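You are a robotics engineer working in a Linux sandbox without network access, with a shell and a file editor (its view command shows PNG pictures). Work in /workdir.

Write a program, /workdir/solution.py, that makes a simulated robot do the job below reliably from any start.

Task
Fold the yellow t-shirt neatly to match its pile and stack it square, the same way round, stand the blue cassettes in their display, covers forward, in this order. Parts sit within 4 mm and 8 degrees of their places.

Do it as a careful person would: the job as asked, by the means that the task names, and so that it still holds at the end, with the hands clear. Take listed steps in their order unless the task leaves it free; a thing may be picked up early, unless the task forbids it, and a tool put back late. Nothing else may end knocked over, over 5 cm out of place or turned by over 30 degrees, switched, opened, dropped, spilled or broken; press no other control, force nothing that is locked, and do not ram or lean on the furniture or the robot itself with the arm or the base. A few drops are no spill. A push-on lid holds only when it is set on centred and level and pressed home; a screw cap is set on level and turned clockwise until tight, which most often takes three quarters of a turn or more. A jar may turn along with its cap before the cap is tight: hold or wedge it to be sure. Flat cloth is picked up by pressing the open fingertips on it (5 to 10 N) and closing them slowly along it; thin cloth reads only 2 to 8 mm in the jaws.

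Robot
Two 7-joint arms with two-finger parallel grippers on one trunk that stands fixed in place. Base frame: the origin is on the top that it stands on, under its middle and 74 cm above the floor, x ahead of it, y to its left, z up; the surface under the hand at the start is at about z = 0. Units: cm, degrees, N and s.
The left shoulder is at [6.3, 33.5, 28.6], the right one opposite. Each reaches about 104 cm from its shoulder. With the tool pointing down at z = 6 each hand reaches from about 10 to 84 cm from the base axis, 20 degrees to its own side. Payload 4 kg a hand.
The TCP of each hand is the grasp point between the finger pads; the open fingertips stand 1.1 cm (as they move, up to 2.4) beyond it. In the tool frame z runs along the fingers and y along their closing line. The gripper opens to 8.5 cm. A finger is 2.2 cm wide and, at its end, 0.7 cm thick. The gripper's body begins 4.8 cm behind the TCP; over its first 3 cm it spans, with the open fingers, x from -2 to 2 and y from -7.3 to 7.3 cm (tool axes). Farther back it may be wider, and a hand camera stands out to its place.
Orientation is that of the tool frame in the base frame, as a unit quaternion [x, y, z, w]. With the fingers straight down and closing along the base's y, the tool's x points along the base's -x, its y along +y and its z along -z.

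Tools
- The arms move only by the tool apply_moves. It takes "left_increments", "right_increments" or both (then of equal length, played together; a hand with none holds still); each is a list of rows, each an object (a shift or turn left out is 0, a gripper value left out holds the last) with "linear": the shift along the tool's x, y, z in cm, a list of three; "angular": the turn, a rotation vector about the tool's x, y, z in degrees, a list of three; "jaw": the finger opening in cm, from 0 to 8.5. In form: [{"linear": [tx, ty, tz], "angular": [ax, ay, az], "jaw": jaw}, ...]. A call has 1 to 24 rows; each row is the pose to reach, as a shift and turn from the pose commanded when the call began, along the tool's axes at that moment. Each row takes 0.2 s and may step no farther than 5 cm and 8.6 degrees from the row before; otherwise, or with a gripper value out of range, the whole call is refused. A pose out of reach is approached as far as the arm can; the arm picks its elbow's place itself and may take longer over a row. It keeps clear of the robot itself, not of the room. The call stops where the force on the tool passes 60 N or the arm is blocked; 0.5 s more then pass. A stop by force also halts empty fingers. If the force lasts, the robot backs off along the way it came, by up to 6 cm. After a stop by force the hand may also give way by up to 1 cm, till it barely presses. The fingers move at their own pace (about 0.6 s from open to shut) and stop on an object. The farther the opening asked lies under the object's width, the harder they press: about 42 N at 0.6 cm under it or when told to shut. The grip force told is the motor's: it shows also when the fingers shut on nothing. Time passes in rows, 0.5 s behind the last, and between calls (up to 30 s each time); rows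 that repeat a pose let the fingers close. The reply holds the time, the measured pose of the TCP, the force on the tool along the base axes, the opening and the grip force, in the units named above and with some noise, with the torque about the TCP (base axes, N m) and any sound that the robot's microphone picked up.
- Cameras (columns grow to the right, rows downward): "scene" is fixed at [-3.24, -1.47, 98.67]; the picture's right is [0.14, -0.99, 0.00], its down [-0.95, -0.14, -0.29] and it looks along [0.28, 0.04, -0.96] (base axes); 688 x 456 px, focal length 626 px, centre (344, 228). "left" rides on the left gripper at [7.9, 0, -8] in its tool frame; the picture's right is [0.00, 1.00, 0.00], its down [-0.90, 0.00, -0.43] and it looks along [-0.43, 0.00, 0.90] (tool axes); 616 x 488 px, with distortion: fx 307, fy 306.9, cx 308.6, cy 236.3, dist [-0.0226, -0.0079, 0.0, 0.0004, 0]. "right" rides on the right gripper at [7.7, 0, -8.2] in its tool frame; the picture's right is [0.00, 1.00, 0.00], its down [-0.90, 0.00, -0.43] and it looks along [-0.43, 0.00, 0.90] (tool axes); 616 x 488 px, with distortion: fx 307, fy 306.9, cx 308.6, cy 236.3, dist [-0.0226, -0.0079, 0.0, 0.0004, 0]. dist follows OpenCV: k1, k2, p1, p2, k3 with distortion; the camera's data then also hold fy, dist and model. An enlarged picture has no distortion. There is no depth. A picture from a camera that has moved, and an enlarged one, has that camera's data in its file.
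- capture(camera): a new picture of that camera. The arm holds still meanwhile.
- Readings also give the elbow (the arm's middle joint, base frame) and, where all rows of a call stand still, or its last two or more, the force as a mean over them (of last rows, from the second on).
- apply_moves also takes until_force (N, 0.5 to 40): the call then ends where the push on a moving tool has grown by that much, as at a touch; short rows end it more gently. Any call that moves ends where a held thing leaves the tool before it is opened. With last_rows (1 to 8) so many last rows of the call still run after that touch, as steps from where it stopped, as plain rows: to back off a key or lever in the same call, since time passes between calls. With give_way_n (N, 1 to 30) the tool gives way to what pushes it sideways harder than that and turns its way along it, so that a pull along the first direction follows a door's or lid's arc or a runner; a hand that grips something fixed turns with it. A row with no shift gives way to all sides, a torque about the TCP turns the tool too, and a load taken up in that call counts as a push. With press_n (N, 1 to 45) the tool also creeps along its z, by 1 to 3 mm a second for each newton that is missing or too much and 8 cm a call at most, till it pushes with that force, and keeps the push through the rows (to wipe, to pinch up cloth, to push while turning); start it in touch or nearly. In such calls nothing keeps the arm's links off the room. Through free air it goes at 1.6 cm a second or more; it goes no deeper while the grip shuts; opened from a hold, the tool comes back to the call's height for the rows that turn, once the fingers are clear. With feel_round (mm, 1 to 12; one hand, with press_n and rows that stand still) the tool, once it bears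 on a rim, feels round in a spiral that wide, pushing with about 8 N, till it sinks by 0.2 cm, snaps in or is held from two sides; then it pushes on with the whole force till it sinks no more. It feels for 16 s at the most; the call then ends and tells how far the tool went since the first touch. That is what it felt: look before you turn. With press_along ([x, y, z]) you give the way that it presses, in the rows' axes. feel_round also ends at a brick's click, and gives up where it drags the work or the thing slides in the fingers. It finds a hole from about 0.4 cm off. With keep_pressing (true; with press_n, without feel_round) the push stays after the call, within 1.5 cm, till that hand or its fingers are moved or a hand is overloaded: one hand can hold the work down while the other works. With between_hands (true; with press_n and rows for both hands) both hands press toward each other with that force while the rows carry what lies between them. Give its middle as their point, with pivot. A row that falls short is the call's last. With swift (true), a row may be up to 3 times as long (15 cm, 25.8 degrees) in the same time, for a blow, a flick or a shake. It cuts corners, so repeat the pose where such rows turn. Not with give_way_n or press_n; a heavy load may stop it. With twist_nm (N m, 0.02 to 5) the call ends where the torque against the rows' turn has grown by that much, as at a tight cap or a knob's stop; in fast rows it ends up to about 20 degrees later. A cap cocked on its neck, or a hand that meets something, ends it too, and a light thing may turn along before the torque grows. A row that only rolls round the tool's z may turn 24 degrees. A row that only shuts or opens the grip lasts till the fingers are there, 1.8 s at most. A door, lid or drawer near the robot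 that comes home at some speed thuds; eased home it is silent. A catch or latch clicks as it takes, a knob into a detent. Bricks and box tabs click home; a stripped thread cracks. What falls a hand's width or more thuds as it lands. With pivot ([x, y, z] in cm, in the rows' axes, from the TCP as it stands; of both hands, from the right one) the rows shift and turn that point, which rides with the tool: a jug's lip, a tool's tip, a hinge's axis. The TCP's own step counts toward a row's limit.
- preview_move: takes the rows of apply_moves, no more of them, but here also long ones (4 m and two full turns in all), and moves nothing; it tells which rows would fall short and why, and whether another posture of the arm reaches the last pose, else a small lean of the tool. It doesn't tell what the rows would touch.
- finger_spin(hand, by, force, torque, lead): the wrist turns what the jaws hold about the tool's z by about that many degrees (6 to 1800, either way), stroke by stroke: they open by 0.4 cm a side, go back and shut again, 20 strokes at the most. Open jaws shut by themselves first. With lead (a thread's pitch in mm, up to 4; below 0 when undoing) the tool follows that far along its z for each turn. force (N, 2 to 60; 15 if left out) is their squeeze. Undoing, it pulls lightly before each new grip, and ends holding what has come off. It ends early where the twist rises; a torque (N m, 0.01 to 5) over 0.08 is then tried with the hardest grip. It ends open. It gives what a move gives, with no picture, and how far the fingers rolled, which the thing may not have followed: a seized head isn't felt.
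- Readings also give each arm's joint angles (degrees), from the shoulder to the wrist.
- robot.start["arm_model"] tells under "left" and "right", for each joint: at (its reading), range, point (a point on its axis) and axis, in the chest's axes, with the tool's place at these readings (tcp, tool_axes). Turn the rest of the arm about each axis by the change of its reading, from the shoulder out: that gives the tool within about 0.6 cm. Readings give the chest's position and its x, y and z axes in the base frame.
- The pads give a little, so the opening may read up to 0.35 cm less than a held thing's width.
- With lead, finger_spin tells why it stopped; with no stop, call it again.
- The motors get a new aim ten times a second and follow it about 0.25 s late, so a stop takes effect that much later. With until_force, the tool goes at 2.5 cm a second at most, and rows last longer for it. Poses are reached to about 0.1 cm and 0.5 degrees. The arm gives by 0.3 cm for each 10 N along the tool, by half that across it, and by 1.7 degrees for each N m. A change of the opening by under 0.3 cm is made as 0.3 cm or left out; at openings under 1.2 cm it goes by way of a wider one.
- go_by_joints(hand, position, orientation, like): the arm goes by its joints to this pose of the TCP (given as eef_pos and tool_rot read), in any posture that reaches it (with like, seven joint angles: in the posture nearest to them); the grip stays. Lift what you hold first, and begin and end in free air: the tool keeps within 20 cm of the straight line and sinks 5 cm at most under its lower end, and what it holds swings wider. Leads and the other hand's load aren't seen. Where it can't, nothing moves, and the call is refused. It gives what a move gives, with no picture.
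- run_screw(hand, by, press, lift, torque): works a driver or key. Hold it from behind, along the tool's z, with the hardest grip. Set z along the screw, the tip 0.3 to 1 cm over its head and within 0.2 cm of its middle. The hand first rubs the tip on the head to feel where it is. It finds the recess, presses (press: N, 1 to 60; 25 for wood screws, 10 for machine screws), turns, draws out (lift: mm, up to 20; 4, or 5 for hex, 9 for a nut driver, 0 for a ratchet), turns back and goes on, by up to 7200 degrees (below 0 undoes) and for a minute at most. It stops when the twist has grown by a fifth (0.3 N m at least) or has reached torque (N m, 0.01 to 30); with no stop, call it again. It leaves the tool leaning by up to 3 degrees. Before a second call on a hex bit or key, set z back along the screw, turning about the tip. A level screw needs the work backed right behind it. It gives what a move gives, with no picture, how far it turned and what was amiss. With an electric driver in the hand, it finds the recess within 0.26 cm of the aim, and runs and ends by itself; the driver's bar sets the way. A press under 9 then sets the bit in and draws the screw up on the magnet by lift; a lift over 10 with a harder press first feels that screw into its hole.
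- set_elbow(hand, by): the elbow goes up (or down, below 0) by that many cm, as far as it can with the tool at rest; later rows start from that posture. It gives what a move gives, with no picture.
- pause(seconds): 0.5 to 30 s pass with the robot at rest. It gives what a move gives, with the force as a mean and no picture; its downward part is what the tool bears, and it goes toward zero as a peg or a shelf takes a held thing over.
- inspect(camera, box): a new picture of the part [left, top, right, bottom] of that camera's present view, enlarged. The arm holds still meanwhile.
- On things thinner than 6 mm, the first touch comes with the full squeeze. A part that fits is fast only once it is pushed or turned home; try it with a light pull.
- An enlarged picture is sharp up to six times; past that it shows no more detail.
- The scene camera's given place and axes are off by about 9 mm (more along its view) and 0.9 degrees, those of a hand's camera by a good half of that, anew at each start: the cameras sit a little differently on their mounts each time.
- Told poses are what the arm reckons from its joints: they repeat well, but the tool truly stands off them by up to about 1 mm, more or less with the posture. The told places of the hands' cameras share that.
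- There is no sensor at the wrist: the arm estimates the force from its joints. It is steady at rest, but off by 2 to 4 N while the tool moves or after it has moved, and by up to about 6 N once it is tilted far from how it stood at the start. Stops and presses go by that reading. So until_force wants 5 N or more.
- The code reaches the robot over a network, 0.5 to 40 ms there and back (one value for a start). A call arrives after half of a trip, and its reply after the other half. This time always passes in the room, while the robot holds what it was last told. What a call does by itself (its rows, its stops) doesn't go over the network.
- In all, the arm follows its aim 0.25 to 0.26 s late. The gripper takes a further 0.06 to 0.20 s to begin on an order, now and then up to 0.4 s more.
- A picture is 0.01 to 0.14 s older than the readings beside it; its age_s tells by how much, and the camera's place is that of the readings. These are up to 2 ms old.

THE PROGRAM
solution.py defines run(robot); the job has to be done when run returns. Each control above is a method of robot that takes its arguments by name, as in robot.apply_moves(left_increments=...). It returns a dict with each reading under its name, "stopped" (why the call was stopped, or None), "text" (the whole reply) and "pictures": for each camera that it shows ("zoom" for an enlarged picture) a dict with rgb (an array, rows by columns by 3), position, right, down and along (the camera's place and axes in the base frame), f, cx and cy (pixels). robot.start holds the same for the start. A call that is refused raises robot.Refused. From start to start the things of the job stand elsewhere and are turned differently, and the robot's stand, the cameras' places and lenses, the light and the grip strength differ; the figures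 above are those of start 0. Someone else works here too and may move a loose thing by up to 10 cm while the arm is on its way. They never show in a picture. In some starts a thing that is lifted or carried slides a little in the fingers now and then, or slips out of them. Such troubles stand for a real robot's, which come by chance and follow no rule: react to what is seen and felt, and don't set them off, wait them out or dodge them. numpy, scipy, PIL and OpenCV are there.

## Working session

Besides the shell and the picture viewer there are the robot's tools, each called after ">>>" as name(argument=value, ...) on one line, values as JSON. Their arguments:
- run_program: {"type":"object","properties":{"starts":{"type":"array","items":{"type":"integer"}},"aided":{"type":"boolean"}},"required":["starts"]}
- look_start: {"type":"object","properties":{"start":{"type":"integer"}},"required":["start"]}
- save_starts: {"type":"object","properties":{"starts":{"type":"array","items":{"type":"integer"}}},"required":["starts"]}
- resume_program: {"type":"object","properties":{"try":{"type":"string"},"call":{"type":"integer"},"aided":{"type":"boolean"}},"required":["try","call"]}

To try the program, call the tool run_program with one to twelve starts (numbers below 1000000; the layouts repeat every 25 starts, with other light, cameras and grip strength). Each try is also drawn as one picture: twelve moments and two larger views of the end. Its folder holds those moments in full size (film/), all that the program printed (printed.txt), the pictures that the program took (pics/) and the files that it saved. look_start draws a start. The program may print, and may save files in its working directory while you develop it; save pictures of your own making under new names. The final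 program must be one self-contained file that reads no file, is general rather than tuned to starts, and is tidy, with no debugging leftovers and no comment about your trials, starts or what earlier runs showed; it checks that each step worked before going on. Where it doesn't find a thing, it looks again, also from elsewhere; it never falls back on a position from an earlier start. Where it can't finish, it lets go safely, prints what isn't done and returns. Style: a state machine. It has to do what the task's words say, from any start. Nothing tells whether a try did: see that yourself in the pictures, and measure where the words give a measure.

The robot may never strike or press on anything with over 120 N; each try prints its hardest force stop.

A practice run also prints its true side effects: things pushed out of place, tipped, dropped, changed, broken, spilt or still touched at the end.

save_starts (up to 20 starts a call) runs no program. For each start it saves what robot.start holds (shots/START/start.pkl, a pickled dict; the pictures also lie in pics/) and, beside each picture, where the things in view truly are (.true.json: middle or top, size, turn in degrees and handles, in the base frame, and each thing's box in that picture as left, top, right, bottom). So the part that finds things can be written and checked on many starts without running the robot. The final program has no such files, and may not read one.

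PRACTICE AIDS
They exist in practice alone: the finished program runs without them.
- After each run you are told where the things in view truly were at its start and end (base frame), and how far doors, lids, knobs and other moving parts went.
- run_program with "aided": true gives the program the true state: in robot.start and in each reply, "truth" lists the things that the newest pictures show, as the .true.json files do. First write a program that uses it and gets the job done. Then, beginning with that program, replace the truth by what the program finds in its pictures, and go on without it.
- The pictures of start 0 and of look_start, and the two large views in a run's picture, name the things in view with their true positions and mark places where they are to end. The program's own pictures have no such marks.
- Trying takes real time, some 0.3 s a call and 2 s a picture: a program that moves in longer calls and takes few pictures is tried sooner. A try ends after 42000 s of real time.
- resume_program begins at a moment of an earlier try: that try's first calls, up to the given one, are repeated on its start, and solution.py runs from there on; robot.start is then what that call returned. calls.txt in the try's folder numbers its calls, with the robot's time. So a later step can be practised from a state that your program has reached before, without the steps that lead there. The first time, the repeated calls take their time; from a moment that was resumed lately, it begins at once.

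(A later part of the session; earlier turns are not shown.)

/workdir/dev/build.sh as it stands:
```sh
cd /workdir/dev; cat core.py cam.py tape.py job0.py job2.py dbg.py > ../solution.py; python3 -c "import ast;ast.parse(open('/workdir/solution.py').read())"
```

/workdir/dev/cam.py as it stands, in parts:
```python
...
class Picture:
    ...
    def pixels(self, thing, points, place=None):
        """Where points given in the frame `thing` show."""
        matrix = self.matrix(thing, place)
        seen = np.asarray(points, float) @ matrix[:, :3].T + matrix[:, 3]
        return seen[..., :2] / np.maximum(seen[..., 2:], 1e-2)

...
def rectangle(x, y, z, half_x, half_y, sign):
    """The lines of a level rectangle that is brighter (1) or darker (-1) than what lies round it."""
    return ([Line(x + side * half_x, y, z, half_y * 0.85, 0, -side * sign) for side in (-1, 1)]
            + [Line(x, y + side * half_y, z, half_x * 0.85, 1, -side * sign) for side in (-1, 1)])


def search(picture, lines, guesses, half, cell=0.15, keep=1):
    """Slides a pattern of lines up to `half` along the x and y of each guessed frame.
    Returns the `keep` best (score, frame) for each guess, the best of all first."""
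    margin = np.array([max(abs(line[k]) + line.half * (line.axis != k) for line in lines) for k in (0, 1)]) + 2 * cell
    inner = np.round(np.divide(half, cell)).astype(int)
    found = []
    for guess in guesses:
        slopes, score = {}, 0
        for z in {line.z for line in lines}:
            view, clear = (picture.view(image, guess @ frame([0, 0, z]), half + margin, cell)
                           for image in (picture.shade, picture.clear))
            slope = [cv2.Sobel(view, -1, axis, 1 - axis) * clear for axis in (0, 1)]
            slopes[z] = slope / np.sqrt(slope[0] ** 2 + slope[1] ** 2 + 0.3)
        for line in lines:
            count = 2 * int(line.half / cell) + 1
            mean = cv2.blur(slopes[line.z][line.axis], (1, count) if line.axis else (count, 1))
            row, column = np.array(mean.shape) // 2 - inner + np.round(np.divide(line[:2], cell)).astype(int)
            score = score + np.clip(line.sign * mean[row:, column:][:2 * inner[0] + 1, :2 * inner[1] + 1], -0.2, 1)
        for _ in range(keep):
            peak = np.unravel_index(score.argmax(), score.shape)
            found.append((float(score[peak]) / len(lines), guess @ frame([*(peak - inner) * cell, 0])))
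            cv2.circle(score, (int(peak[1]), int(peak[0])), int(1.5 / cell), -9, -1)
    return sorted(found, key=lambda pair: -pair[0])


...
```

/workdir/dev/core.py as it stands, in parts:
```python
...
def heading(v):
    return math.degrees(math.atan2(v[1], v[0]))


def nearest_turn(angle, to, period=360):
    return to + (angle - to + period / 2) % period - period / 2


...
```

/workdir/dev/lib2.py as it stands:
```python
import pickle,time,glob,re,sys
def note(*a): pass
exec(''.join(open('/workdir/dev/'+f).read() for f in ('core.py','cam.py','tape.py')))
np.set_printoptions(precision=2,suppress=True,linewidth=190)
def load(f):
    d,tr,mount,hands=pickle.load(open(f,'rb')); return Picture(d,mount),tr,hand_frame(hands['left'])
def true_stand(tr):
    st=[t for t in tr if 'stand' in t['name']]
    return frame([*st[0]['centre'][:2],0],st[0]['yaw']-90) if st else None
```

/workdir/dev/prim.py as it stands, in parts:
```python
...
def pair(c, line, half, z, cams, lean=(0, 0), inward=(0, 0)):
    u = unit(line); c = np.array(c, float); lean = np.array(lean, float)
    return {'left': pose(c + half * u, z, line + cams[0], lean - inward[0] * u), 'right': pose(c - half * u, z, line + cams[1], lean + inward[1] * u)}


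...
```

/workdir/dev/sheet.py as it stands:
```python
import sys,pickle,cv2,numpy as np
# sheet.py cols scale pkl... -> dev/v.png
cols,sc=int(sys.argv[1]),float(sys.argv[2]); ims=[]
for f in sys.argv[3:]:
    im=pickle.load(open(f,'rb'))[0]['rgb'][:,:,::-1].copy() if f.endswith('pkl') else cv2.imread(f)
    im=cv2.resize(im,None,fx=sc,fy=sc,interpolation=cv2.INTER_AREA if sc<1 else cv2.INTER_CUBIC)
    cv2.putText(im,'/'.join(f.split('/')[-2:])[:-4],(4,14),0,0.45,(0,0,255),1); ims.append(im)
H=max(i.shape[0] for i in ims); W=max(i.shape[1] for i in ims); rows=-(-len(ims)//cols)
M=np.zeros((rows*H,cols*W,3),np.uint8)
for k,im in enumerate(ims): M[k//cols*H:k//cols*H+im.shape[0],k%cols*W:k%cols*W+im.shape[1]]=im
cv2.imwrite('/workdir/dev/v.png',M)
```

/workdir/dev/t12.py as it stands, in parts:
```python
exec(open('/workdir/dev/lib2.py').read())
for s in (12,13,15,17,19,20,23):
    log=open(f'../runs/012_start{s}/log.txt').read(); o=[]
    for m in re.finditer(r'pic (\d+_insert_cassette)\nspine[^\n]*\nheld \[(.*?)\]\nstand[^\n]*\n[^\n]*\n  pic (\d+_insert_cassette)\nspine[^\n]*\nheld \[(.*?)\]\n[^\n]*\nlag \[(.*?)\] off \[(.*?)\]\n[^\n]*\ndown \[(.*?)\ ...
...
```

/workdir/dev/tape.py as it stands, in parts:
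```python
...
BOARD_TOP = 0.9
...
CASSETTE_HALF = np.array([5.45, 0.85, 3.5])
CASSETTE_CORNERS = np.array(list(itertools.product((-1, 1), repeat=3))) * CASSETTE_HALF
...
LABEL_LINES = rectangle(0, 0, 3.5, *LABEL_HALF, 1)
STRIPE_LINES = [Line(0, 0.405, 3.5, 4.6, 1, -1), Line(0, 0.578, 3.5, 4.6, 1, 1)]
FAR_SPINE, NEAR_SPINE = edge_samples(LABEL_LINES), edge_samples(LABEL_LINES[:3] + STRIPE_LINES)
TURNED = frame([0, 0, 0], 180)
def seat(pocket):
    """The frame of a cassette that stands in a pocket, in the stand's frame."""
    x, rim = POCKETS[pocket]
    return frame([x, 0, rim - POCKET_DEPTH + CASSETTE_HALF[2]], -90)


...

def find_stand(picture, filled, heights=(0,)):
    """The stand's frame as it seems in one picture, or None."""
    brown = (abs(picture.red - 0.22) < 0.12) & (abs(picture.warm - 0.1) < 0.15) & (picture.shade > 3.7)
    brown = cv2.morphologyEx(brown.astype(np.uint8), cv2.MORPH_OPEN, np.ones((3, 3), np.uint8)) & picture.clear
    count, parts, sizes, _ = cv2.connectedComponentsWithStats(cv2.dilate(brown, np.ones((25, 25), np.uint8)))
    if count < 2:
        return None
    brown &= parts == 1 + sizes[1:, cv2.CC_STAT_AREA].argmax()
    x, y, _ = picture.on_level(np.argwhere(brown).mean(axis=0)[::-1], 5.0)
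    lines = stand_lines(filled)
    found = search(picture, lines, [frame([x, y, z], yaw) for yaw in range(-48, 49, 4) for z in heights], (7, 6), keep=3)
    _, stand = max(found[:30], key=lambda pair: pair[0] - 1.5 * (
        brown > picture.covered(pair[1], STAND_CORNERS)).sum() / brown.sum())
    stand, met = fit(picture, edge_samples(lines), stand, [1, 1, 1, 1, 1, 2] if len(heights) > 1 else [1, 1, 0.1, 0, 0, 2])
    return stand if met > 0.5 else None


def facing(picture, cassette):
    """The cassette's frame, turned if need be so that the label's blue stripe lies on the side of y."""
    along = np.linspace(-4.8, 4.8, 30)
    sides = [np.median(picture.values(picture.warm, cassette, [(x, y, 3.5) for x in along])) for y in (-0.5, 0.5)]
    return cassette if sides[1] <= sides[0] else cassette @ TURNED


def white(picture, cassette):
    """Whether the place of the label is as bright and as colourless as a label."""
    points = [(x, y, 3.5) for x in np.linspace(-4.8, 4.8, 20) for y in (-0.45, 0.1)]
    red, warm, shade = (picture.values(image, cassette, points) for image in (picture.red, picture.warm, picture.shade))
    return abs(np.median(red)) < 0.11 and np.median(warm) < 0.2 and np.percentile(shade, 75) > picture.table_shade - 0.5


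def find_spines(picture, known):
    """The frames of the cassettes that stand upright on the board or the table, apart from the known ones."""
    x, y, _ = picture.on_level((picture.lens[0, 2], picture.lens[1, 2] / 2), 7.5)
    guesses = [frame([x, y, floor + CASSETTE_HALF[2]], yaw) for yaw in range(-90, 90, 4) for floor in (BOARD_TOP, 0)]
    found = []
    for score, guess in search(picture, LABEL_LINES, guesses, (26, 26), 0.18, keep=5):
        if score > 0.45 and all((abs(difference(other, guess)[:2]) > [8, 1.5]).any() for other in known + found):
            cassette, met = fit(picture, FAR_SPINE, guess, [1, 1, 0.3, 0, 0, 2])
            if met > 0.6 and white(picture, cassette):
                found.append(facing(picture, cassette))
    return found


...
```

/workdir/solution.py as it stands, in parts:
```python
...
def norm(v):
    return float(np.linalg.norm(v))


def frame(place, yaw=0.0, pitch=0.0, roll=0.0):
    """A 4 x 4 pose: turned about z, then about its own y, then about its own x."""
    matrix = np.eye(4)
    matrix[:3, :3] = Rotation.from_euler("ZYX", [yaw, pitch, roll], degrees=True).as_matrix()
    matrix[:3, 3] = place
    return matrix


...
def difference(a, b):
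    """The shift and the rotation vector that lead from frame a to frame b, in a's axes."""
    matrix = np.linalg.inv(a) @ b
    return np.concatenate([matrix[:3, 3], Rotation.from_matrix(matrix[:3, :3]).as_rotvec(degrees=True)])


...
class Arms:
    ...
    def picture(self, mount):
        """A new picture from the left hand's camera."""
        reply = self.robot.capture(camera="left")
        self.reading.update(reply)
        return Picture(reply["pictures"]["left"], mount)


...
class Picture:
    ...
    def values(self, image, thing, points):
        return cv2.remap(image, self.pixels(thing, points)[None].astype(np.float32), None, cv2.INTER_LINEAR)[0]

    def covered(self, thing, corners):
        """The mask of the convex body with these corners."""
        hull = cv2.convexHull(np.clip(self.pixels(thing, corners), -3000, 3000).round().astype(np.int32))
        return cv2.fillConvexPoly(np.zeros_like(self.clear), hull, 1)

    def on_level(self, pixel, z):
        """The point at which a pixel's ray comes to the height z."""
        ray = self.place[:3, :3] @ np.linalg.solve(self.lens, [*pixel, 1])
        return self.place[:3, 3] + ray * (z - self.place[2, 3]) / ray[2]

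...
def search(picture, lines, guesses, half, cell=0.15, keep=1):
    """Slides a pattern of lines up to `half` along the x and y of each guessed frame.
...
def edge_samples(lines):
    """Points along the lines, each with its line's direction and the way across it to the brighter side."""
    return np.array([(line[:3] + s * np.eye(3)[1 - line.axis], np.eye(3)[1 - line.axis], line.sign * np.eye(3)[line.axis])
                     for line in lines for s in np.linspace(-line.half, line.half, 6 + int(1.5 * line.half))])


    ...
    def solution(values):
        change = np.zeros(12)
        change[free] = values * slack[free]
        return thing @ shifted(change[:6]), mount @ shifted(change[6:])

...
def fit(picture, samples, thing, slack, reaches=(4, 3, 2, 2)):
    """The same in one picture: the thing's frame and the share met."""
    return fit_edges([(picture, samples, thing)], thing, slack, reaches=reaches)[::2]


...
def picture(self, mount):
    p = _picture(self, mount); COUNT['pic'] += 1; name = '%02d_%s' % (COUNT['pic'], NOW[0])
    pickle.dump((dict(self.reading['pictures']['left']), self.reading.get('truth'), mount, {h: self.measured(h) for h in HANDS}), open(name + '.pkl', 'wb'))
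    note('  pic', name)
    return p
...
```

```bash
cd /workdir/dev; cat > t13.py <<'E'
exec(open('/workdir/dev/lib2.py').read())
im=np.full((620,1240,3),255,np.uint8)
for i,s in enumerate((12,13,15,17,19,20,23,14)):
    log=open(f'../runs/012_start{s}/log.txt').read(); o=[]
    ox,oy=155+310*(i%4),155+310*(i//4); cv2.rectangle(im,(ox-70,oy-70),(ox+70,oy+70),(200,200,200)); cv2.putText(im,str(s),(ox-140,oy-130),0,.6,(0,0,0))
    for m in re.finditer(r'held \[([^\]]*?)\]\n[^\n]*\nlag \[(.*?)\] off \[(.*?)\]\n[^\n]*\ndown \[(.*?)\]',log):
        h,lag,off,d=[np.array(x.split(),float) for x in m.groups()]
        e=off[:2]+np.radians(off[4:])*4.1; z=d[2]
        c=(0,160,0) if z<.4 else (0,0,255) if z>1.3 else (255,0,0)
        cv2.circle(im,(int(ox+500*e[0]),int(oy-500*e[1])),3,c,-1)
cv2.imwrite('v.png',im)
E
python3 t13.py
```

```text
(no output)
```

View /workdir/dev/v.png

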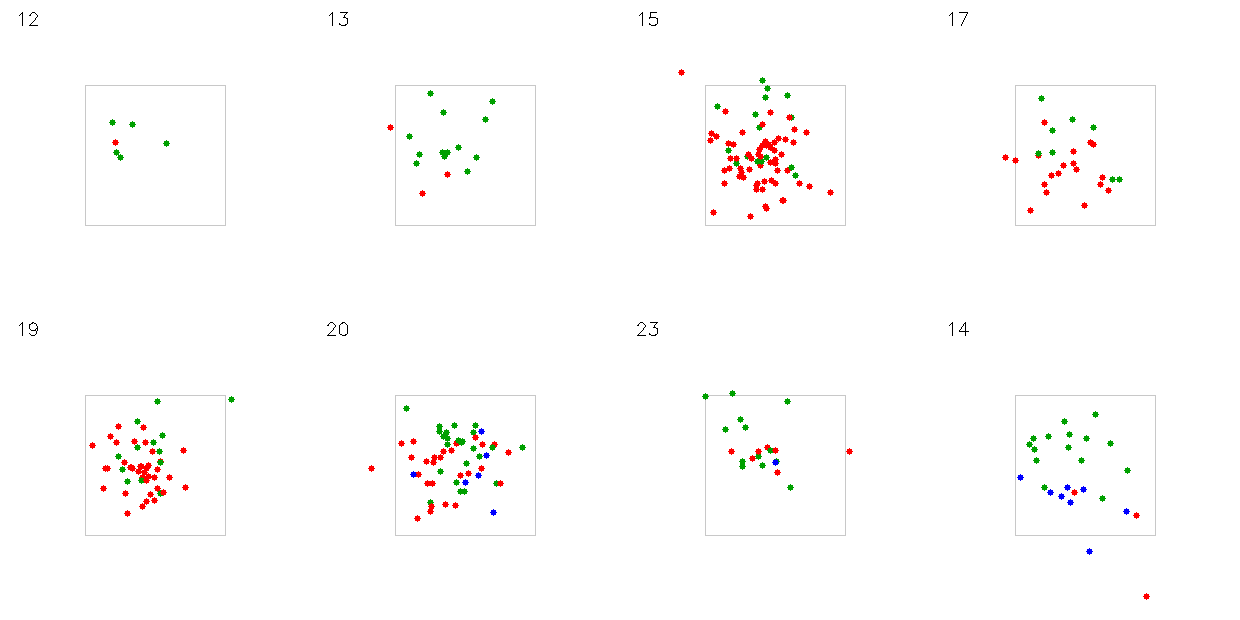

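```bash
cd /workdir/dev; sed -n '/STATE survey/,/TROUBLE/p' ../runs/012_start22/log.txt | head -32 | cut -c1-170; R=../runs/012_start22; python3 sheet.py 3 0.8 $R/06*.pkl $R/07*.pkl $R/10*.pkl
```

```text
STATE survey_cassettes
  . t 33.0 real 121 l [17.8, -14.9, 16.2, -39.8, 9.8, -8.8] w8.53  
  . t 34.9 real 127 l [30.7, -13.8, 28.8, -90.4, 0.1, -8.4] w8.53  
  pic 06_survey_cassettes
stand 1.0 [ 0.04  0.13 -0.08  0.    0.    0.13]
spine False 0.83 False [   0.35   -0.03   -4.48   11.16   -0.08 -179.05]
spine False 0.47 False [ -0.99   0.54   0.66  -0.42 -15.36   3.22]
spine False 0.58 False [-0.64 -0.46  2.08 -0.03 -1.75  0.64]
spine False 0.33 False [  0.3    0.83  -0.56  -0.14   0.   179.98]
survey [] [array([ 39.65, -18.29,   4.74,   0.  ,   0.  ,  -3.46]), array([ 39.91, -13.98,   4.74,   0.  ,   0.  ,  -4.47]), array([ 39.66, -22.68,   4.11,   0.  ,   0.  
STATE take_cassette
  . t 38.6 real 143 l [39.9, -14.0, 11.9, -4.6, -0.0, -0.1] w3.41  
  pic 07_take_cassette
spine True 1.0 True [-0.05  0.7  -0.44  0.   -0.36 -0.29]
  . t 39.4 real 148 l [39.8, -13.3, 11.4, -5.0, 0.3, -0.5] w3.41  
  pic 08_take_cassette
spine True 1.0 True [ 0.05  0.05 -0.01 -0.   -0.31  0.07]
  . t 40.3 real 153 l [39.8, -13.3, 8.9, -4.7, 0.7, -0.1] w3.41  
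  . t 42.4 real 160 l [39.9, -13.4, 5.1, -4.7, 0.7, -0.1] w3.41  
  . t 44.7 real 171 l [39.9, -13.3, 5.1, -4.7, 0.7, -0.1] w1.69  
STATE insert_cassette
  . t 47.8 real 188 l [24.7, -19.5, 13.5, -93.5, -0.0, -0.2] w1.69  
  pic 09_insert_cassette
spine True 0.83 True [ -0.11  -0.11   0.53   0.62   0.24 178.05]
held [ -0.06  -0.02  -0.79   0.66   0.11 178.06]
stand 0.96 [ 0.18 -0.06 -0.06  0.    0.   -0.16]
  . t 53.8 real 218 l [29.2, -20.0, 8.8, 87.8, -0.1, 0.1] w1.69  
  pic 10_insert_cassette
spine True 0.67 True [-0.03 -0.04  0.5  -0.    0.05  0.04]
TROUBLE the cassette is not rightly in the fingers
STATE survey_cassettes
  . t 56.7 real 229 l [29.2, -19.9, 16.2, 87.7, -0.1, 0.2] w2.83  
```

View /workdir/dev/v.png

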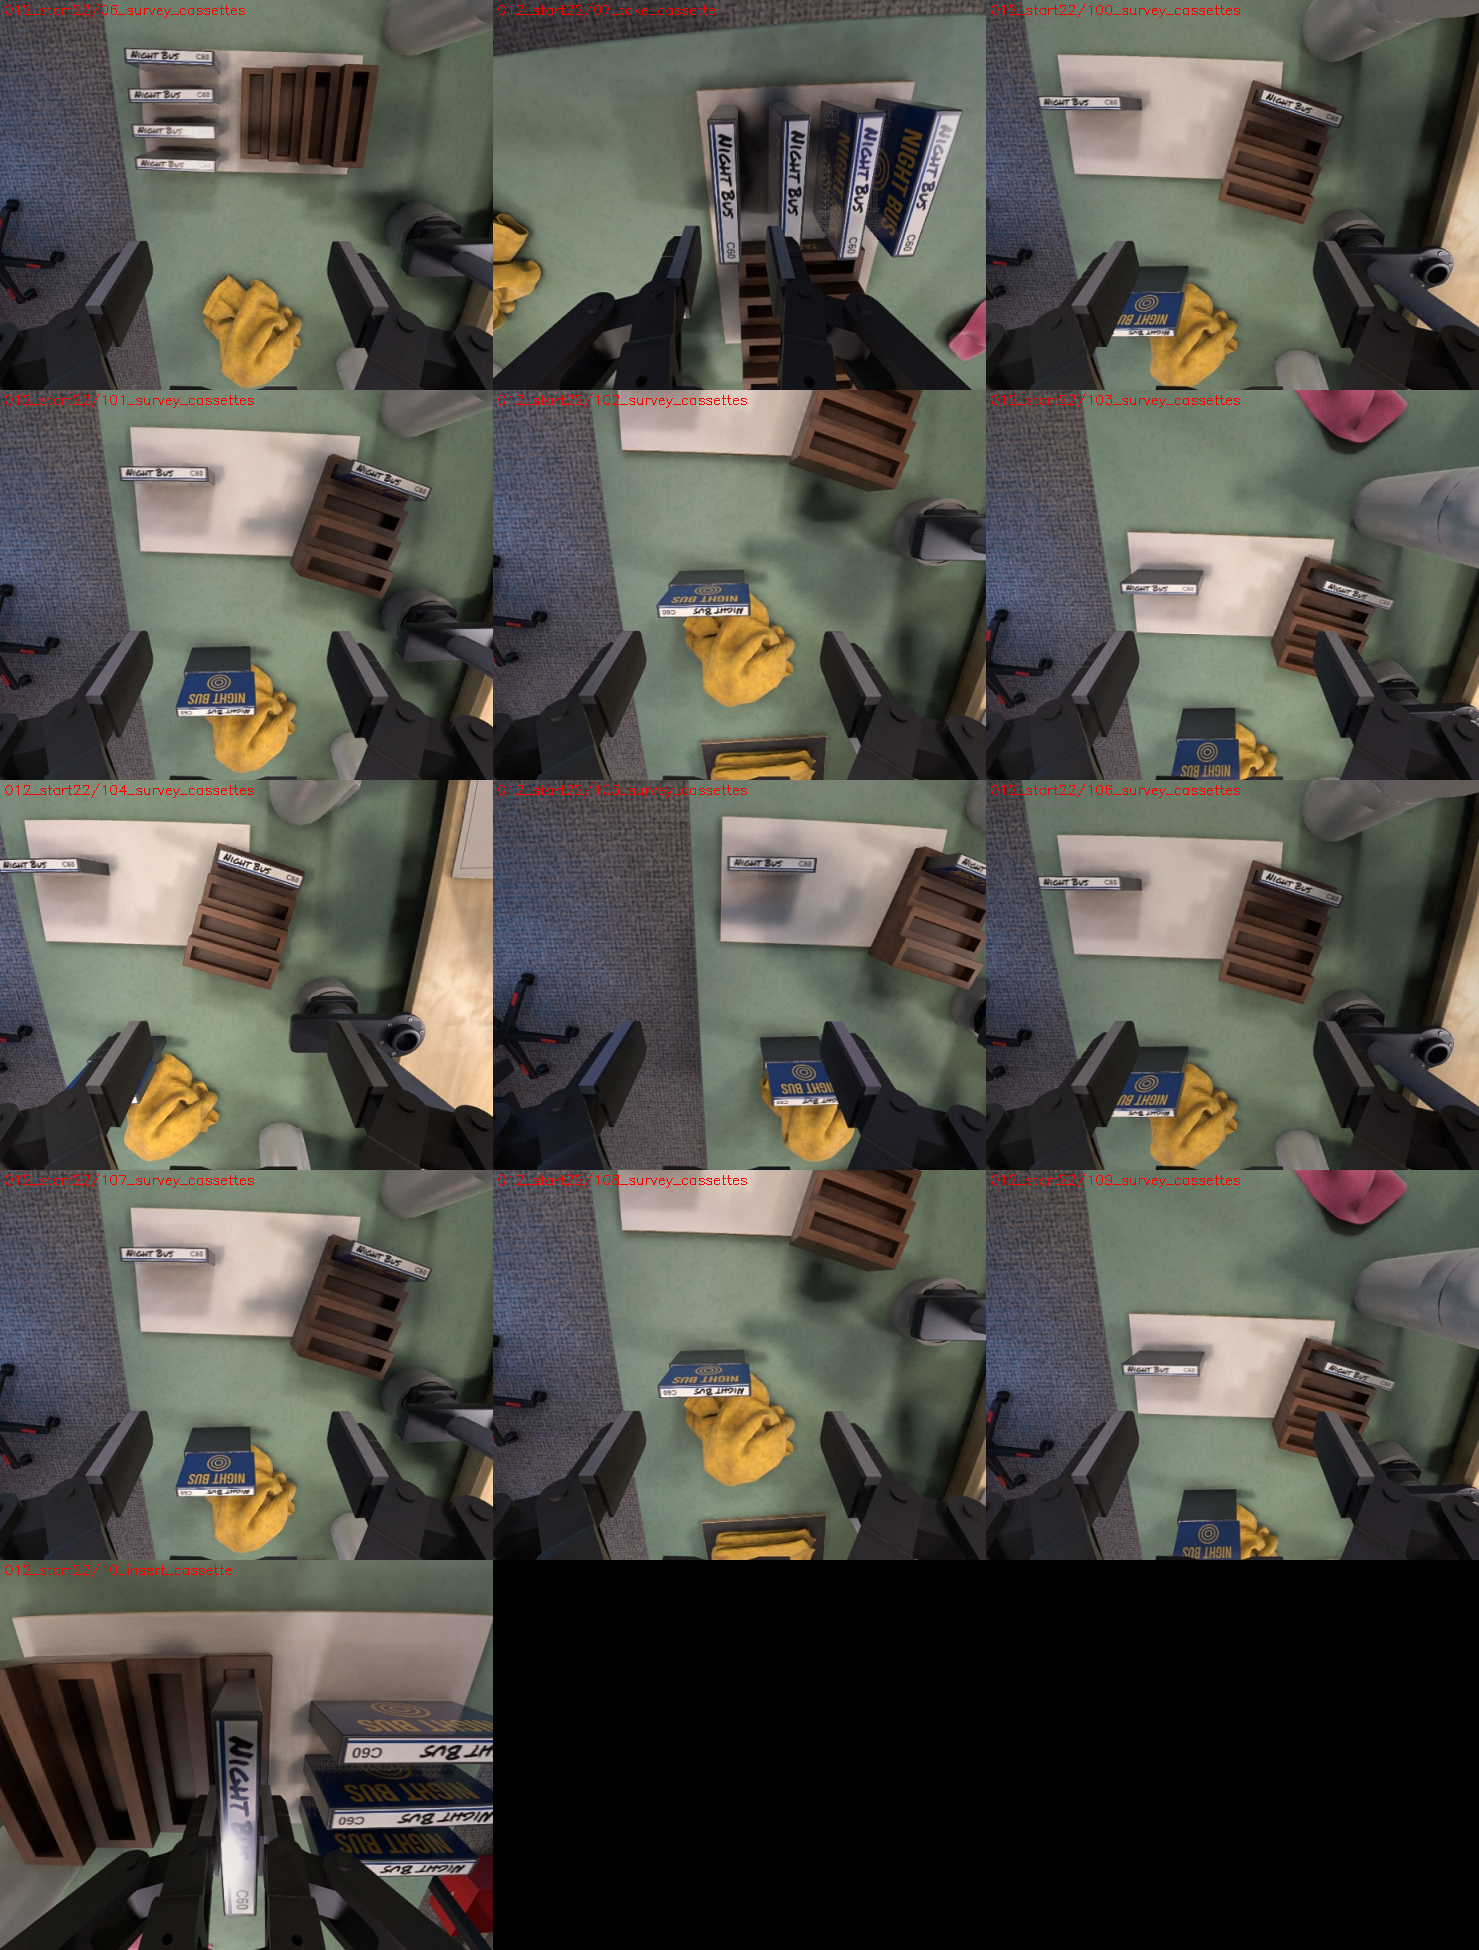

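```bash
cd /workdir/dev
python3 - <<'E'
s=open('tape.py').read()
s=s.replace("FAR_SPINE, NEAR_SPINE = edge_samples(LABEL_LINES), edge_samples(LABEL_LINES[:3] + STRIPE_LINES)","FAR_SPINE, NEAR_SPINE = edge_samples(LABEL_LINES[:3]), edge_samples(LABEL_LINES[:3] + STRIPE_LINES)\nLABEL_POINTS = [(x, y, 3.5) for x in np.linspace(-4.8, 4.8, 20) for y in (-0.45, 0.1)]")
a=s.index("def white(")
s=s[:a]+'''def far_spine(picture, guess, height_slack):
    """The frame of a level cassette seen from afar near the guess, or None."""
    cassette, met = fit(picture, FAR_SPINE, facing(picture, guess), [1, 1, height_slack, 0, 0, 2], (4, 3, 2))
    red, warm, shade = (picture.values(image, cassette, LABEL_POINTS) for image in (picture.red, picture.warm, picture.shade))
    white = abs(np.median(red)) < 0.12 and np.median(warm) < 0.2 and np.percentile(shade, 75) > picture.table_shade - 0.5
    return cassette if met > 0.75 and white and norm(difference(guess, cassette)[:3]) < 1.3 else None


def find_spines(picture, known):
    """The frames of the cassettes that stand upright on the board or the table, apart from the known ones."""
    x, y, _ = picture.on_level((picture.lens[0, 2], picture.lens[1, 2] / 2), 7.5)
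    guesses = [frame([x, y, floor + CASSETTE_HALF[2]], yaw) for yaw in range(-90, 90, 3) for floor in (BOARD_TOP, 0)]
    found = []
    for score, guess in search(picture, LABEL_LINES, guesses, (28, 28), 0.18, keep=5):
        if score > 0.5 and all((abs(difference(other, guess)[:2]) > [8, 1.5]).any() for other in known + found):
            cassette = far_spine(picture, guess, 0.5)
            found += [] if cassette is None else [cassette]
    return found


def near_spine(picture, guess, half, turns=(np.eye(4),)):
    """The frame of a cassette seen from close by within `half` of the guess, perhaps tipped toward one end; or None."""
    clear = picture.clear
    picture.clear = clear | picture.covered(guess, CASSETTE_CORNERS[1::2] * [1.4, 1.5, 1])
    guesses = [guess @ frame([0, 0, z], yaw, pitch) for z in np.arange(-half[2], half[2] + 0.01, 0.25)
               for yaw in (-2, 0, 2) for pitch in range(-15, 16, 3)]
    fits = [fit(picture, NEAR_SPINE, cassette @ turn, [1, 0.5, 1, 0, 5, 1], (5, 4, 3, 2))
            for _, cassette in search(picture, LABEL_LINES, guesses, half[:2], 0.1)[:5] for turn in turns]
    picture.clear = clear
    cassette, met = max(fits, key=lambda pair: pair[1])
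    note('spine', round(met, 2), difference(guess, cassette))
    return cassette if met > 0.8 and (abs(difference(guess, cassette)[:3]) < np.add(half, 0.7)).all() else None
'''
s=s.replace('''def find_stand(picture, filled, heights=(0,)):
    """The stand's frame as it seems in one picture, or None."""
    brown = (abs(picture.red - 0.22) < 0.12) & (abs(picture.warm - 0.1) < 0.15) & (picture.shade > 3.7)
    brown = cv2.morphologyEx(brown.astype(np.uint8), cv2.MORPH_OPEN, np.ones((3, 3), np.uint8)) & picture.clear
''','''def wood(picture):
    return ((abs(picture.red - 0.23) < 0.15) & (abs(picture.warm - 0.1) < 0.17)).astype(np.uint8)


def find_stand(picture, filled, heights=(0,)):
    """The stand's frame as it seems in one picture, or None."""
    brown = cv2.morphologyEx(wood(picture) & (picture.shade > 3.7), cv2.MORPH_OPEN, np.ones((3, 3), np.uint8)) & picture.clear
''')
open('tape.py','w').write(s)
E
cat > t14.py <<'E'
exec(open('/workdir/dev/lib2.py').read())
def TF(t): return frame(t['centre'],t['yaw']-180)
for s in (12,13,14,15,17,19,20,23):
    fs=sorted(glob.glob(f'../runs/012_start{s}/*survey*.pkl'),key=lambda f:int(f.split('/')[-1].split('_')[0]))[:14:2]; E=[];miss=extra=flip=n=0; SE=[]; W=[]
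    for f in fs:
        p,tr,H=load(f); S=true_stand(tr); cs=[c for c in tr if 'album' in c['name']]; seen=[]
        for k in range(4):
            pl=S@seat(k); there=any(norm(pl[:3,3]-c['centre'])<.4 for c in cs); g=search(p,LABEL_LINES,[pl],(.5,.7),.1)[0][1]; c=far_spine(p,g,1)
            if there or c is not None: SE.append(difference(pl,c) if there and c is not None else np.full(6,99))
            if c is not None: seen.append(c)
            W.append((there,k,p.values(wood(p),pl,LABEL_POINTS).mean()))
        F=[c for c in find_spines(p,seen) if (abs(difference(S,c)[:2])>[8.4,6.4]).any()]; up_=[c for c in cs if c['foot_top_z'][0]<1 and c['tilt']<3]
        for c in up_:
            d=min([difference(TF(c),g) for g in F]+[np.full(6,9.)],key=lambda d:norm(d[:3])); n+=1
            if norm(d[:3])>1.5: miss+=1
            elif abs(d[5])>90: flip+=1
            else: E.append(d)
        extra+=sum(min([norm(g[:3,3]-c['centre']) for c in up_]+[9])>1.5 for g in F)
    print(s,n,'miss',miss,'extra',extra,'flip',flip,abs(np.array(E)).max(0),'seated',len(SE),abs(np.array(SE)).max(0),'wood there',max(w[2] for w in W if w[0]),'empty',[min([w[2] for w in W if not w[0] and w[1]==k]) for k in range(4)])
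E
python3 t14.py
```

```text
12 12 miss 0 extra 6 flip 0 [0.33 0.24 0.49 0.   0.   0.67] seated 8 [0.2  0.24 0.1  0.   0.   0.92] wood there 0.0 empty [np.float64(1.0), np.float64(0.975), np.float64(0.65), np.float64(0.0)]
13 22 miss 0 extra 0 flip 0 [0.38 0.18 0.59 0.   0.   0.84] seated 6 [0.18 0.22 0.06 0.   0.   1.  ] wood there 0.0 empty [np.float64(1.0), np.float64(0.925), np.float64(0.825), np.float64(0.0)]
14 17 miss 1 extra 1 flip 0 [0.47 0.24 0.71 0.   0.   0.84] seated 6 [99. 99. 99. 99. 99. 99.] wood there 0.0 empty [np.float64(0.0), np.float64(0.85), np.float64(0.575), np.float64(0.0)]
15 22 miss 1 extra 0 flip 0 [0.15 0.33 0.62 0.   0.   1.83] seated 6 [99. 99. 99. 99. 99. 99.] wood there 0.0 empty [np.float64(0.0), np.float64(0.95), np.float64(0.725), np.float64(0.0)]
17 22 miss 12 extra 10 flip 2 [0.27 0.36 0.68 0.   0.   0.85] seated 2 [0.22 0.05 0.13 0.   0.   1.1 ] wood there 0.0 empty [np.float64(0.925), np.float64(0.875), np.float64(0.875), np.float64(0.0)]
19 22 miss 0 extra 3 flip 0 [0.32 0.38 0.6  0.   0.   0.93] seated 6 [99. 99. 99. 99. 99. 99.] wood there 0.0 empty [np.float64(0.0), np.float64(0.975), np.float64(0.775), np.float64(0.0)]
20 22 miss 0 extra 2 flip 0 [0.22 0.19 0.56 0.   0.   0.83] seated 6 [0.19 0.12 0.2  0.   0.   0.87] wood there 0.0 empty [np.float64(1.0), np.float64(0.9), np.float64(0.65), np.float64(0.0)]
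23 22 miss 0 extra 1 flip 0 [0.19 0.26 0.5  0.   0.   0.26] seated 6 [0.29 0.12 0.23 0.   0.   0.77] wood there 0.0 empty [np.float64(1.0), np.float64(0.975), np.float64(0.6), np.float64(0.0)]
```

```bash
cd /workdir/dev; cat > t15.py <<'E'
exec(open('/workdir/dev/lib2.py').read())
ims=[]
for s,i in ((17,0),(12,0),(19,2),(15,2),(14,2),(20,2)):
    f=sorted(glob.glob(f'../runs/012_start{s}/*survey*.pkl'),key=lambda f:int(f.split('/')[-1].split('_')[0]))[i]
    p,tr,H=load(f); F=find_spines(p,[]); im=p.rgb[:260,60:460,::-1].copy(); im=cv2.resize(im,None,fx=1.25,fy=1.25)
    for c in F: cv2.polylines(im,[((p.pixels(c,CASSETTE_CORNERS[[1,3,7,5]])-[60,0])*1.25).astype(np.int32)],True,(0,0,255)); 
    print(s,[difference(np.eye(4),c)[[0,1,2,5]] for c in F],[(c['centre'],c['tilt']) for c in tr if 'album' in c['name']]); ims.append(im)
cv2.imwrite('v.png',np.vstack([np.hstack(ims[:3]),np.hstack(ims[3:])]))
E
python3 t15.py
```

```text
17 [array([ 39.53, -27.42,   4.36,  -0.84]), array([ 42.6 , -23.02,   4.3 ,  88.04])] [([39.4, -27.1, 4.4], 0), ([39.4, -22.7, 4.4], 0), ([39.3, -18.3, 4.4], 0), ([39.3, -13.9, 4.4], 0)]
12 [array([ 40.36, -13.27,   4.72,   6.06]), array([ 40.79, -17.6 ,   4.89,   7.29]), array([ 42.09, -26.27,   4.21,   5.52]), array([ 41.56, -21.89,   4.28,   7.81]), array([ 52.7 , -25.63,   4.11,  89.35])] [([42.2, -26.1, 4.4], 0), ([41.6, -21.7, 4.4], 0), ([41.1, -17.4, 4.4], 0), ([40.6, -13.0, 4.4], 0)]
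19 [array([ 30.84, -18.39,   5.11, -89.81]), array([ 41.66, -20.64,   4.37,   2.49]), array([ 41.81, -25.04,   4.27,   0.24]), array([ 41.32, -16.32,   4.95,   2.03])] [([41.9, -24.8, 4.4], 0), ([41.7, -20.4, 4.4], 0), ([41.5, -16.0, 4.4], 0), ([30.9, -18.8, 5.8], 9)]
15 [array([ 30.69, -21.17,   4.86, -84.17]), array([ 42.11, -26.45,   4.38,   5.17]), array([ 40.83, -17.8 ,   5.02,   6.99]), array([ 41.6 , -22.08,   4.39,   7.52])] [([42.1, -26.2, 4.4], 0), ([41.5, -21.9, 4.4], 0), ([40.9, -17.5, 4.4], 0), ([30.6, -21.2, 5.0], 0)]
14 [array([ 30.65, -19.44,   4.95, -91.83]), array([ 41.35, -17.55,   4.93,  -1.39]), array([ 41.36, -26.32,   4.3 ,  -2.83]), array([ 41.47, -21.9 ,   4.35,  -0.72])] [([41.4, -26.2, 4.4], 0), ([41.5, -21.8, 4.4], 0), ([41.6, -17.4, 4.4], 0), ([30.7, -19.4, 5.0], 0)]
20 [array([ 28.84, -19.72,   4.83, -96.04]), array([ 39.47, -18.44,   4.95,  -5.36]), array([ 38.88, -27.21,   4.28,  -6.77]), array([ 39.32, -22.82,   4.28,  -4.59])] [([38.9, -27.1, 4.4], 0), ([39.3, -22.7, 4.4], 0), ([39.7, -18.3, 4.4], 0), ([28.9, -19.7, 5.0], 0)]
```

View /workdir/dev/v.png

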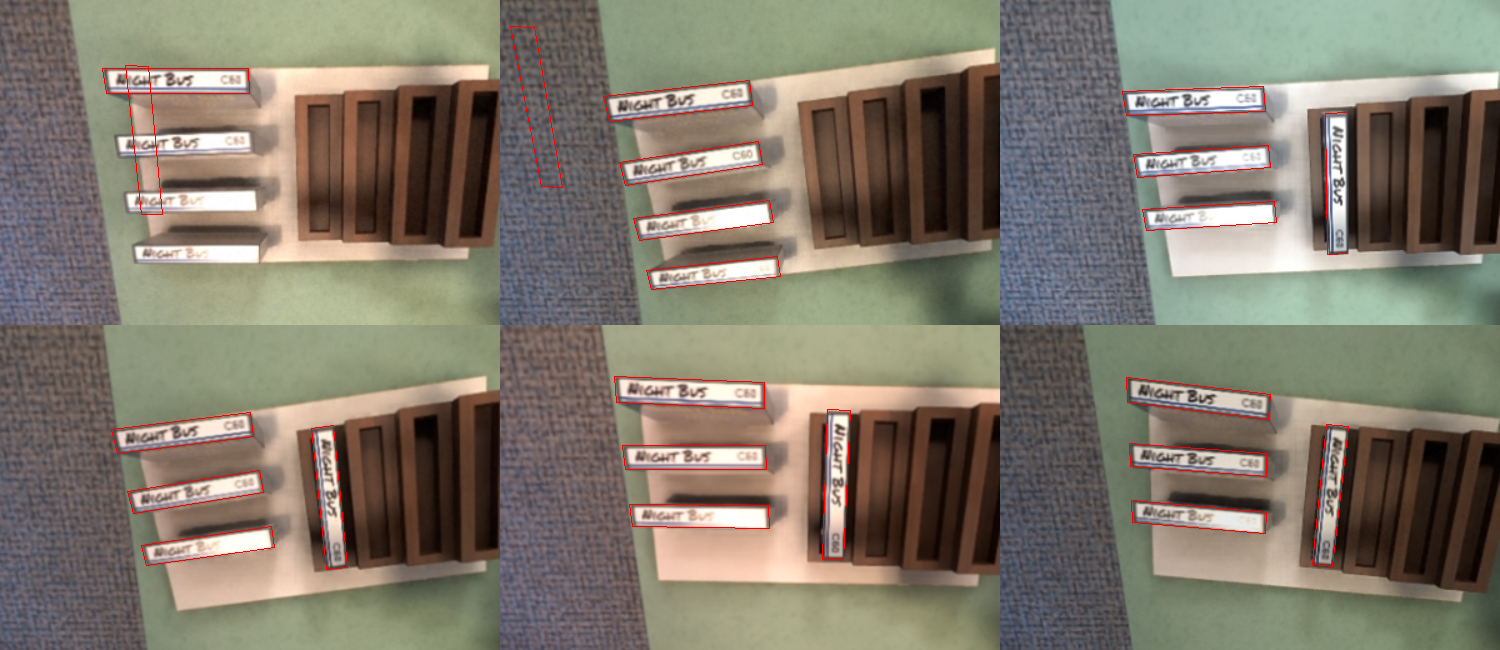

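```bash
cd /workdir/dev; python3 - <<'E'
s=open('cam.py').read()
s=s.replace("score = score + np.clip(line.sign * mean[row:, column:][:2 * inner[0] + 1, :2 * inner[1] + 1], -0.2, 1)","score = score + weight * np.clip(line.sign * mean[row:, column:][:2 * inner[0] + 1, :2 * inner[1] + 1], -0.2, 1)")
s=s.replace("        for line in lines:\n            count","        for line, weight in zip(lines, weights / weights.sum()):\n            count")
s=s.replace("    found = []\n    for guess in guesses:","    weights = np.sqrt([line.half for line in lines])\n    found = []\n    for guess in guesses:")
s=s.replace("float(score[peak]) / len(lines)","float(score[peak])")
open('cam.py','w').write(s)
s=open('tape.py').read()
a=s.index("def far_spine("); b=s.index("def find_spines")
s=s[:a]+'''def far_spine(picture, guess, height_slack):
    """The frame of a level cassette seen from afar near the guess, or None: a white label in a dark border."""
    cassette, met = fit(picture, FAR_SPINE, facing(picture, guess), [1, 1, height_slack, 0, 0, 2], (4, 3, 2))
    grid = np.array([(x, y, 3.5) for x in np.linspace(-4.8, 4.8, 20) for y in np.linspace(-1, 1, 21)])
    red, warm, shade = (picture.values(image, cassette, grid).reshape(20, 21) for image in (picture.red, picture.warm, picture.shade))
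    label = shade[:, 4:15].max(axis=1)
    contrast = min(np.percentile(label - border.min(axis=1), 15) for border in (shade[:, :4], shade[:, -7:]))
    white = abs(np.median(red[:, 5:13])) < 0.12 and np.median(warm[:, 5:13]) < 0.2 and np.median(label) > picture.table_shade - 0.35
    note('far', round(met, 2), round(contrast, 2), white, difference(guess, cassette))
    return cassette if met > 0.7 and contrast > 0.1 and white and norm(difference(guess, cassette)[:3]) < 1.3 else None


'''+s[b:]
s=s.replace("if score > 0.5 and all","if score > 0.45 and all")
open('tape.py','w').write(s)
E
python3 t14.py | cut -c1-130
```

```text
12 12 miss 0 extra 9 flip 0 [0.33 0.24 0.49 0.   0.   0.67] seated 8 [0.2  0.24 0.1  0.   0.   0.92] wood there 0.0 empty [np.floa
13 22 miss 0 extra 14 flip 0 [0.38 0.18 0.59 0.   0.   0.84] seated 6 [0.18 0.22 0.06 0.   0.   1.  ] wood there 0.0 empty [np.flo
14 17 miss 0 extra 8 flip 0 [0.47 0.24 0.71 0.   0.   0.84] seated 6 [99. 99. 99. 99. 99. 99.] wood there 0.0 empty [np.float64(0.
15 22 miss 1 extra 8 flip 0 [0.15 0.33 0.62 0.   0.   1.83] seated 6 [99. 99. 99. 99. 99. 99.] wood there 0.0 empty [np.float64(0.
17 22 miss 8 extra 14 flip 1 [0.27 0.4  0.68 0.   0.   0.85] seated 2 [0.22 0.05 0.13 0.   0.   1.1 ] wood there 0.0 empty [np.flo
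19 22 miss 0 extra 7 flip 0 [0.32 0.38 0.6  0.   0.   0.93] seated 6 [99. 99. 99. 99. 99. 99.] wood there 0.0 empty [np.float64(0.
20 22 miss 0 extra 12 flip 0 [0.22 0.19 0.56 0.   0.   0.83] seated 6 [0.19 0.12 0.2  0.   0.   0.87] wood there 0.0 empty [np.flo
23 22 miss 0 extra 14 flip 0 [0.19 0.26 0.5  0.   0.   0.26] seated 6 [0.29 0.12 0.23 0.   0.   0.77] wood there 0.0 empty [np.flo
```

```bash
cd /workdir/dev; cat > t16.py <<'E'
exec(open('/workdir/dev/lib2.py').read())
T=[];F=[]
for s in (12,13,14,15,17,19,20,22,23):
    fs=sorted(glob.glob(f'../runs/012_start{s}/*survey*.pkl'),key=lambda f:int(f.split('/')[-1].split('_')[0]))[:14:3]
    for f in fs:
        p,tr,H=load(f); cs=[c for c in tr if 'album' in c['name']]
        x,y,_=p.on_level((p.lens[0,2],p.lens[1,2]/2),7.5); done=[]
        for sc,g in search(p,LABEL_LINES,[frame([x,y,fl+3.5],yaw) for yaw in range(-90,90,3) for fl in (.9,0)],(28,28),.18,keep=5):
            if sc<.4 or any(norm(difference(o,g)[:2]/[8,1.5])<1 and abs(difference(o,g)[5])<20 for o in done): continue
            done.append(g); c,met=fit(p,FAR_SPINE,facing(p,g),[1,1,.5,0,0,2],(4,3,2))
            grid=np.array([(x,y,3.5) for x in np.linspace(-4.8,4.8,20) for y in np.linspace(-1,1,21)])
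            red,warm,sh=(p.values(im,c,grid).reshape(20,21) for im in (p.red,p.warm,p.shade))
            inner=sh[:,4:7].max(1); con=np.percentile(inner-sh[:,1:3].min(1),15); con2=np.percentile(sh[:,12:15].max(1)-sh[:,17:20].min(1),15)
            v=[sc,met,con,con2,np.percentile(inner,15)-p.table_shade,np.median(red[:,5:13]),np.median(warm[:,5:13])]
            near=[t for t in cs if norm(c[:2,3]-t['centre'][:2])<1.6 and abs(nearest_turn(heading(c[:2,0])-t['yaw'],0,180))<8]
            if near and near[0]['tilt']<3 and near[0]['foot_top_z'][0]<1: T.append(v)
            elif not near: F.append(v+[s,*c[:2,3],heading(c[:2,0])])
T=np.array(T);F=np.array(F); print(len(T),len(F)); print(np.percentile(T,[0,3,50,97,100],axis=0)); print(np.percentile(F[:,:7],[0,50,90,99,100],axis=0))
ok=(F[:,2]>.08)&(F[:,3]>.05)&(F[:,4]>-.3)&(abs(F[:,5])<.12); print(F[ok][:15])
E
python3 t16.py
```

```text
126 402
[[ 0.72  0.92  0.18  0.18  0.27 -0.14 -0.12]
 [ 0.83  0.92  0.39  0.21  0.28 -0.12 -0.11]
 [ 0.92  1.    0.56  0.39  0.36 -0.04 -0.07]
 [ 0.95  1.    0.83  0.62  0.58 -0.02 -0.04]
 [ 0.96  1.    1.01  0.72  0.66 -0.02 -0.03]]
[[ 0.4   0.08 -0.27 -0.3  -1.12 -0.21 -0.24]
 [ 0.54  0.67  0.23  0.06 -0.1   0.   -0.01]
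 [ 0.76  0.75  0.69  0.57  0.26  0.25  0.16]
 [ 0.79  0.96  0.84  0.88  0.42  0.28  0.19]
 [ 0.81  1.    0.88  0.92  0.48  0.33  0.24]]
[[   0.76    0.71    0.37    0.05    0.36    0.      0.     12.     29.66  -27.52    6.55]
 [   0.74    0.71    0.34    0.61    0.25   -0.     -0.     12.     23.75  -28.57    6.61]
 [   0.7     0.71    0.34    0.39   -0.19   -0.04   -0.06   12.     22.59  -15.17 -173.57]
 [   0.7     0.71    0.34    0.34   -0.21   -0.04   -0.06   12.     22.64  -15.18 -173.6 ]
 [   0.73    0.62    0.37    0.05    0.36    0.     -0.01   13.     27.38  -25.37    4.16]
 [   0.68    0.71    0.33    0.24   -0.16   -0.04   -0.04   13.     20.48  -12.41 -175.78]
 [   0.75    0.58    0.3     0.15   -0.2    -0.03   -0.04   13.     20.45  -12.49    0.54]
 [   0.73    0.67    0.37    0.07    0.36    0.     -0.01   13.     27.24  -25.42    4.11]
 [   0.66    0.83    0.65    0.38    0.36   -0.03   -0.04   13.     28.59  -20.72  -85.85]
 [   0.77    0.71    0.33    0.22   -0.14   -0.04   -0.03   13.     20.4   -12.46 -175.86]
 [   0.75    0.62    0.36    0.07    0.35    0.     -0.01   13.     27.29  -25.45    4.18]
 [   0.67    0.83    0.76    0.44    0.38   -0.03   -0.04   13.     28.63  -20.8   -86.23]
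 [   0.77    0.71    0.36    0.29   -0.13   -0.04   -0.04   13.     20.79  -12.58 -175.83]
 [   0.75    0.71    0.31    0.49    0.31   -0.     -0.01   13.     21.41  -26.06    4.26]
 [   0.7     0.88    0.88    0.47    0.39   -0.03   -0.04   13.     28.58  -20.75  -86.33]]
```

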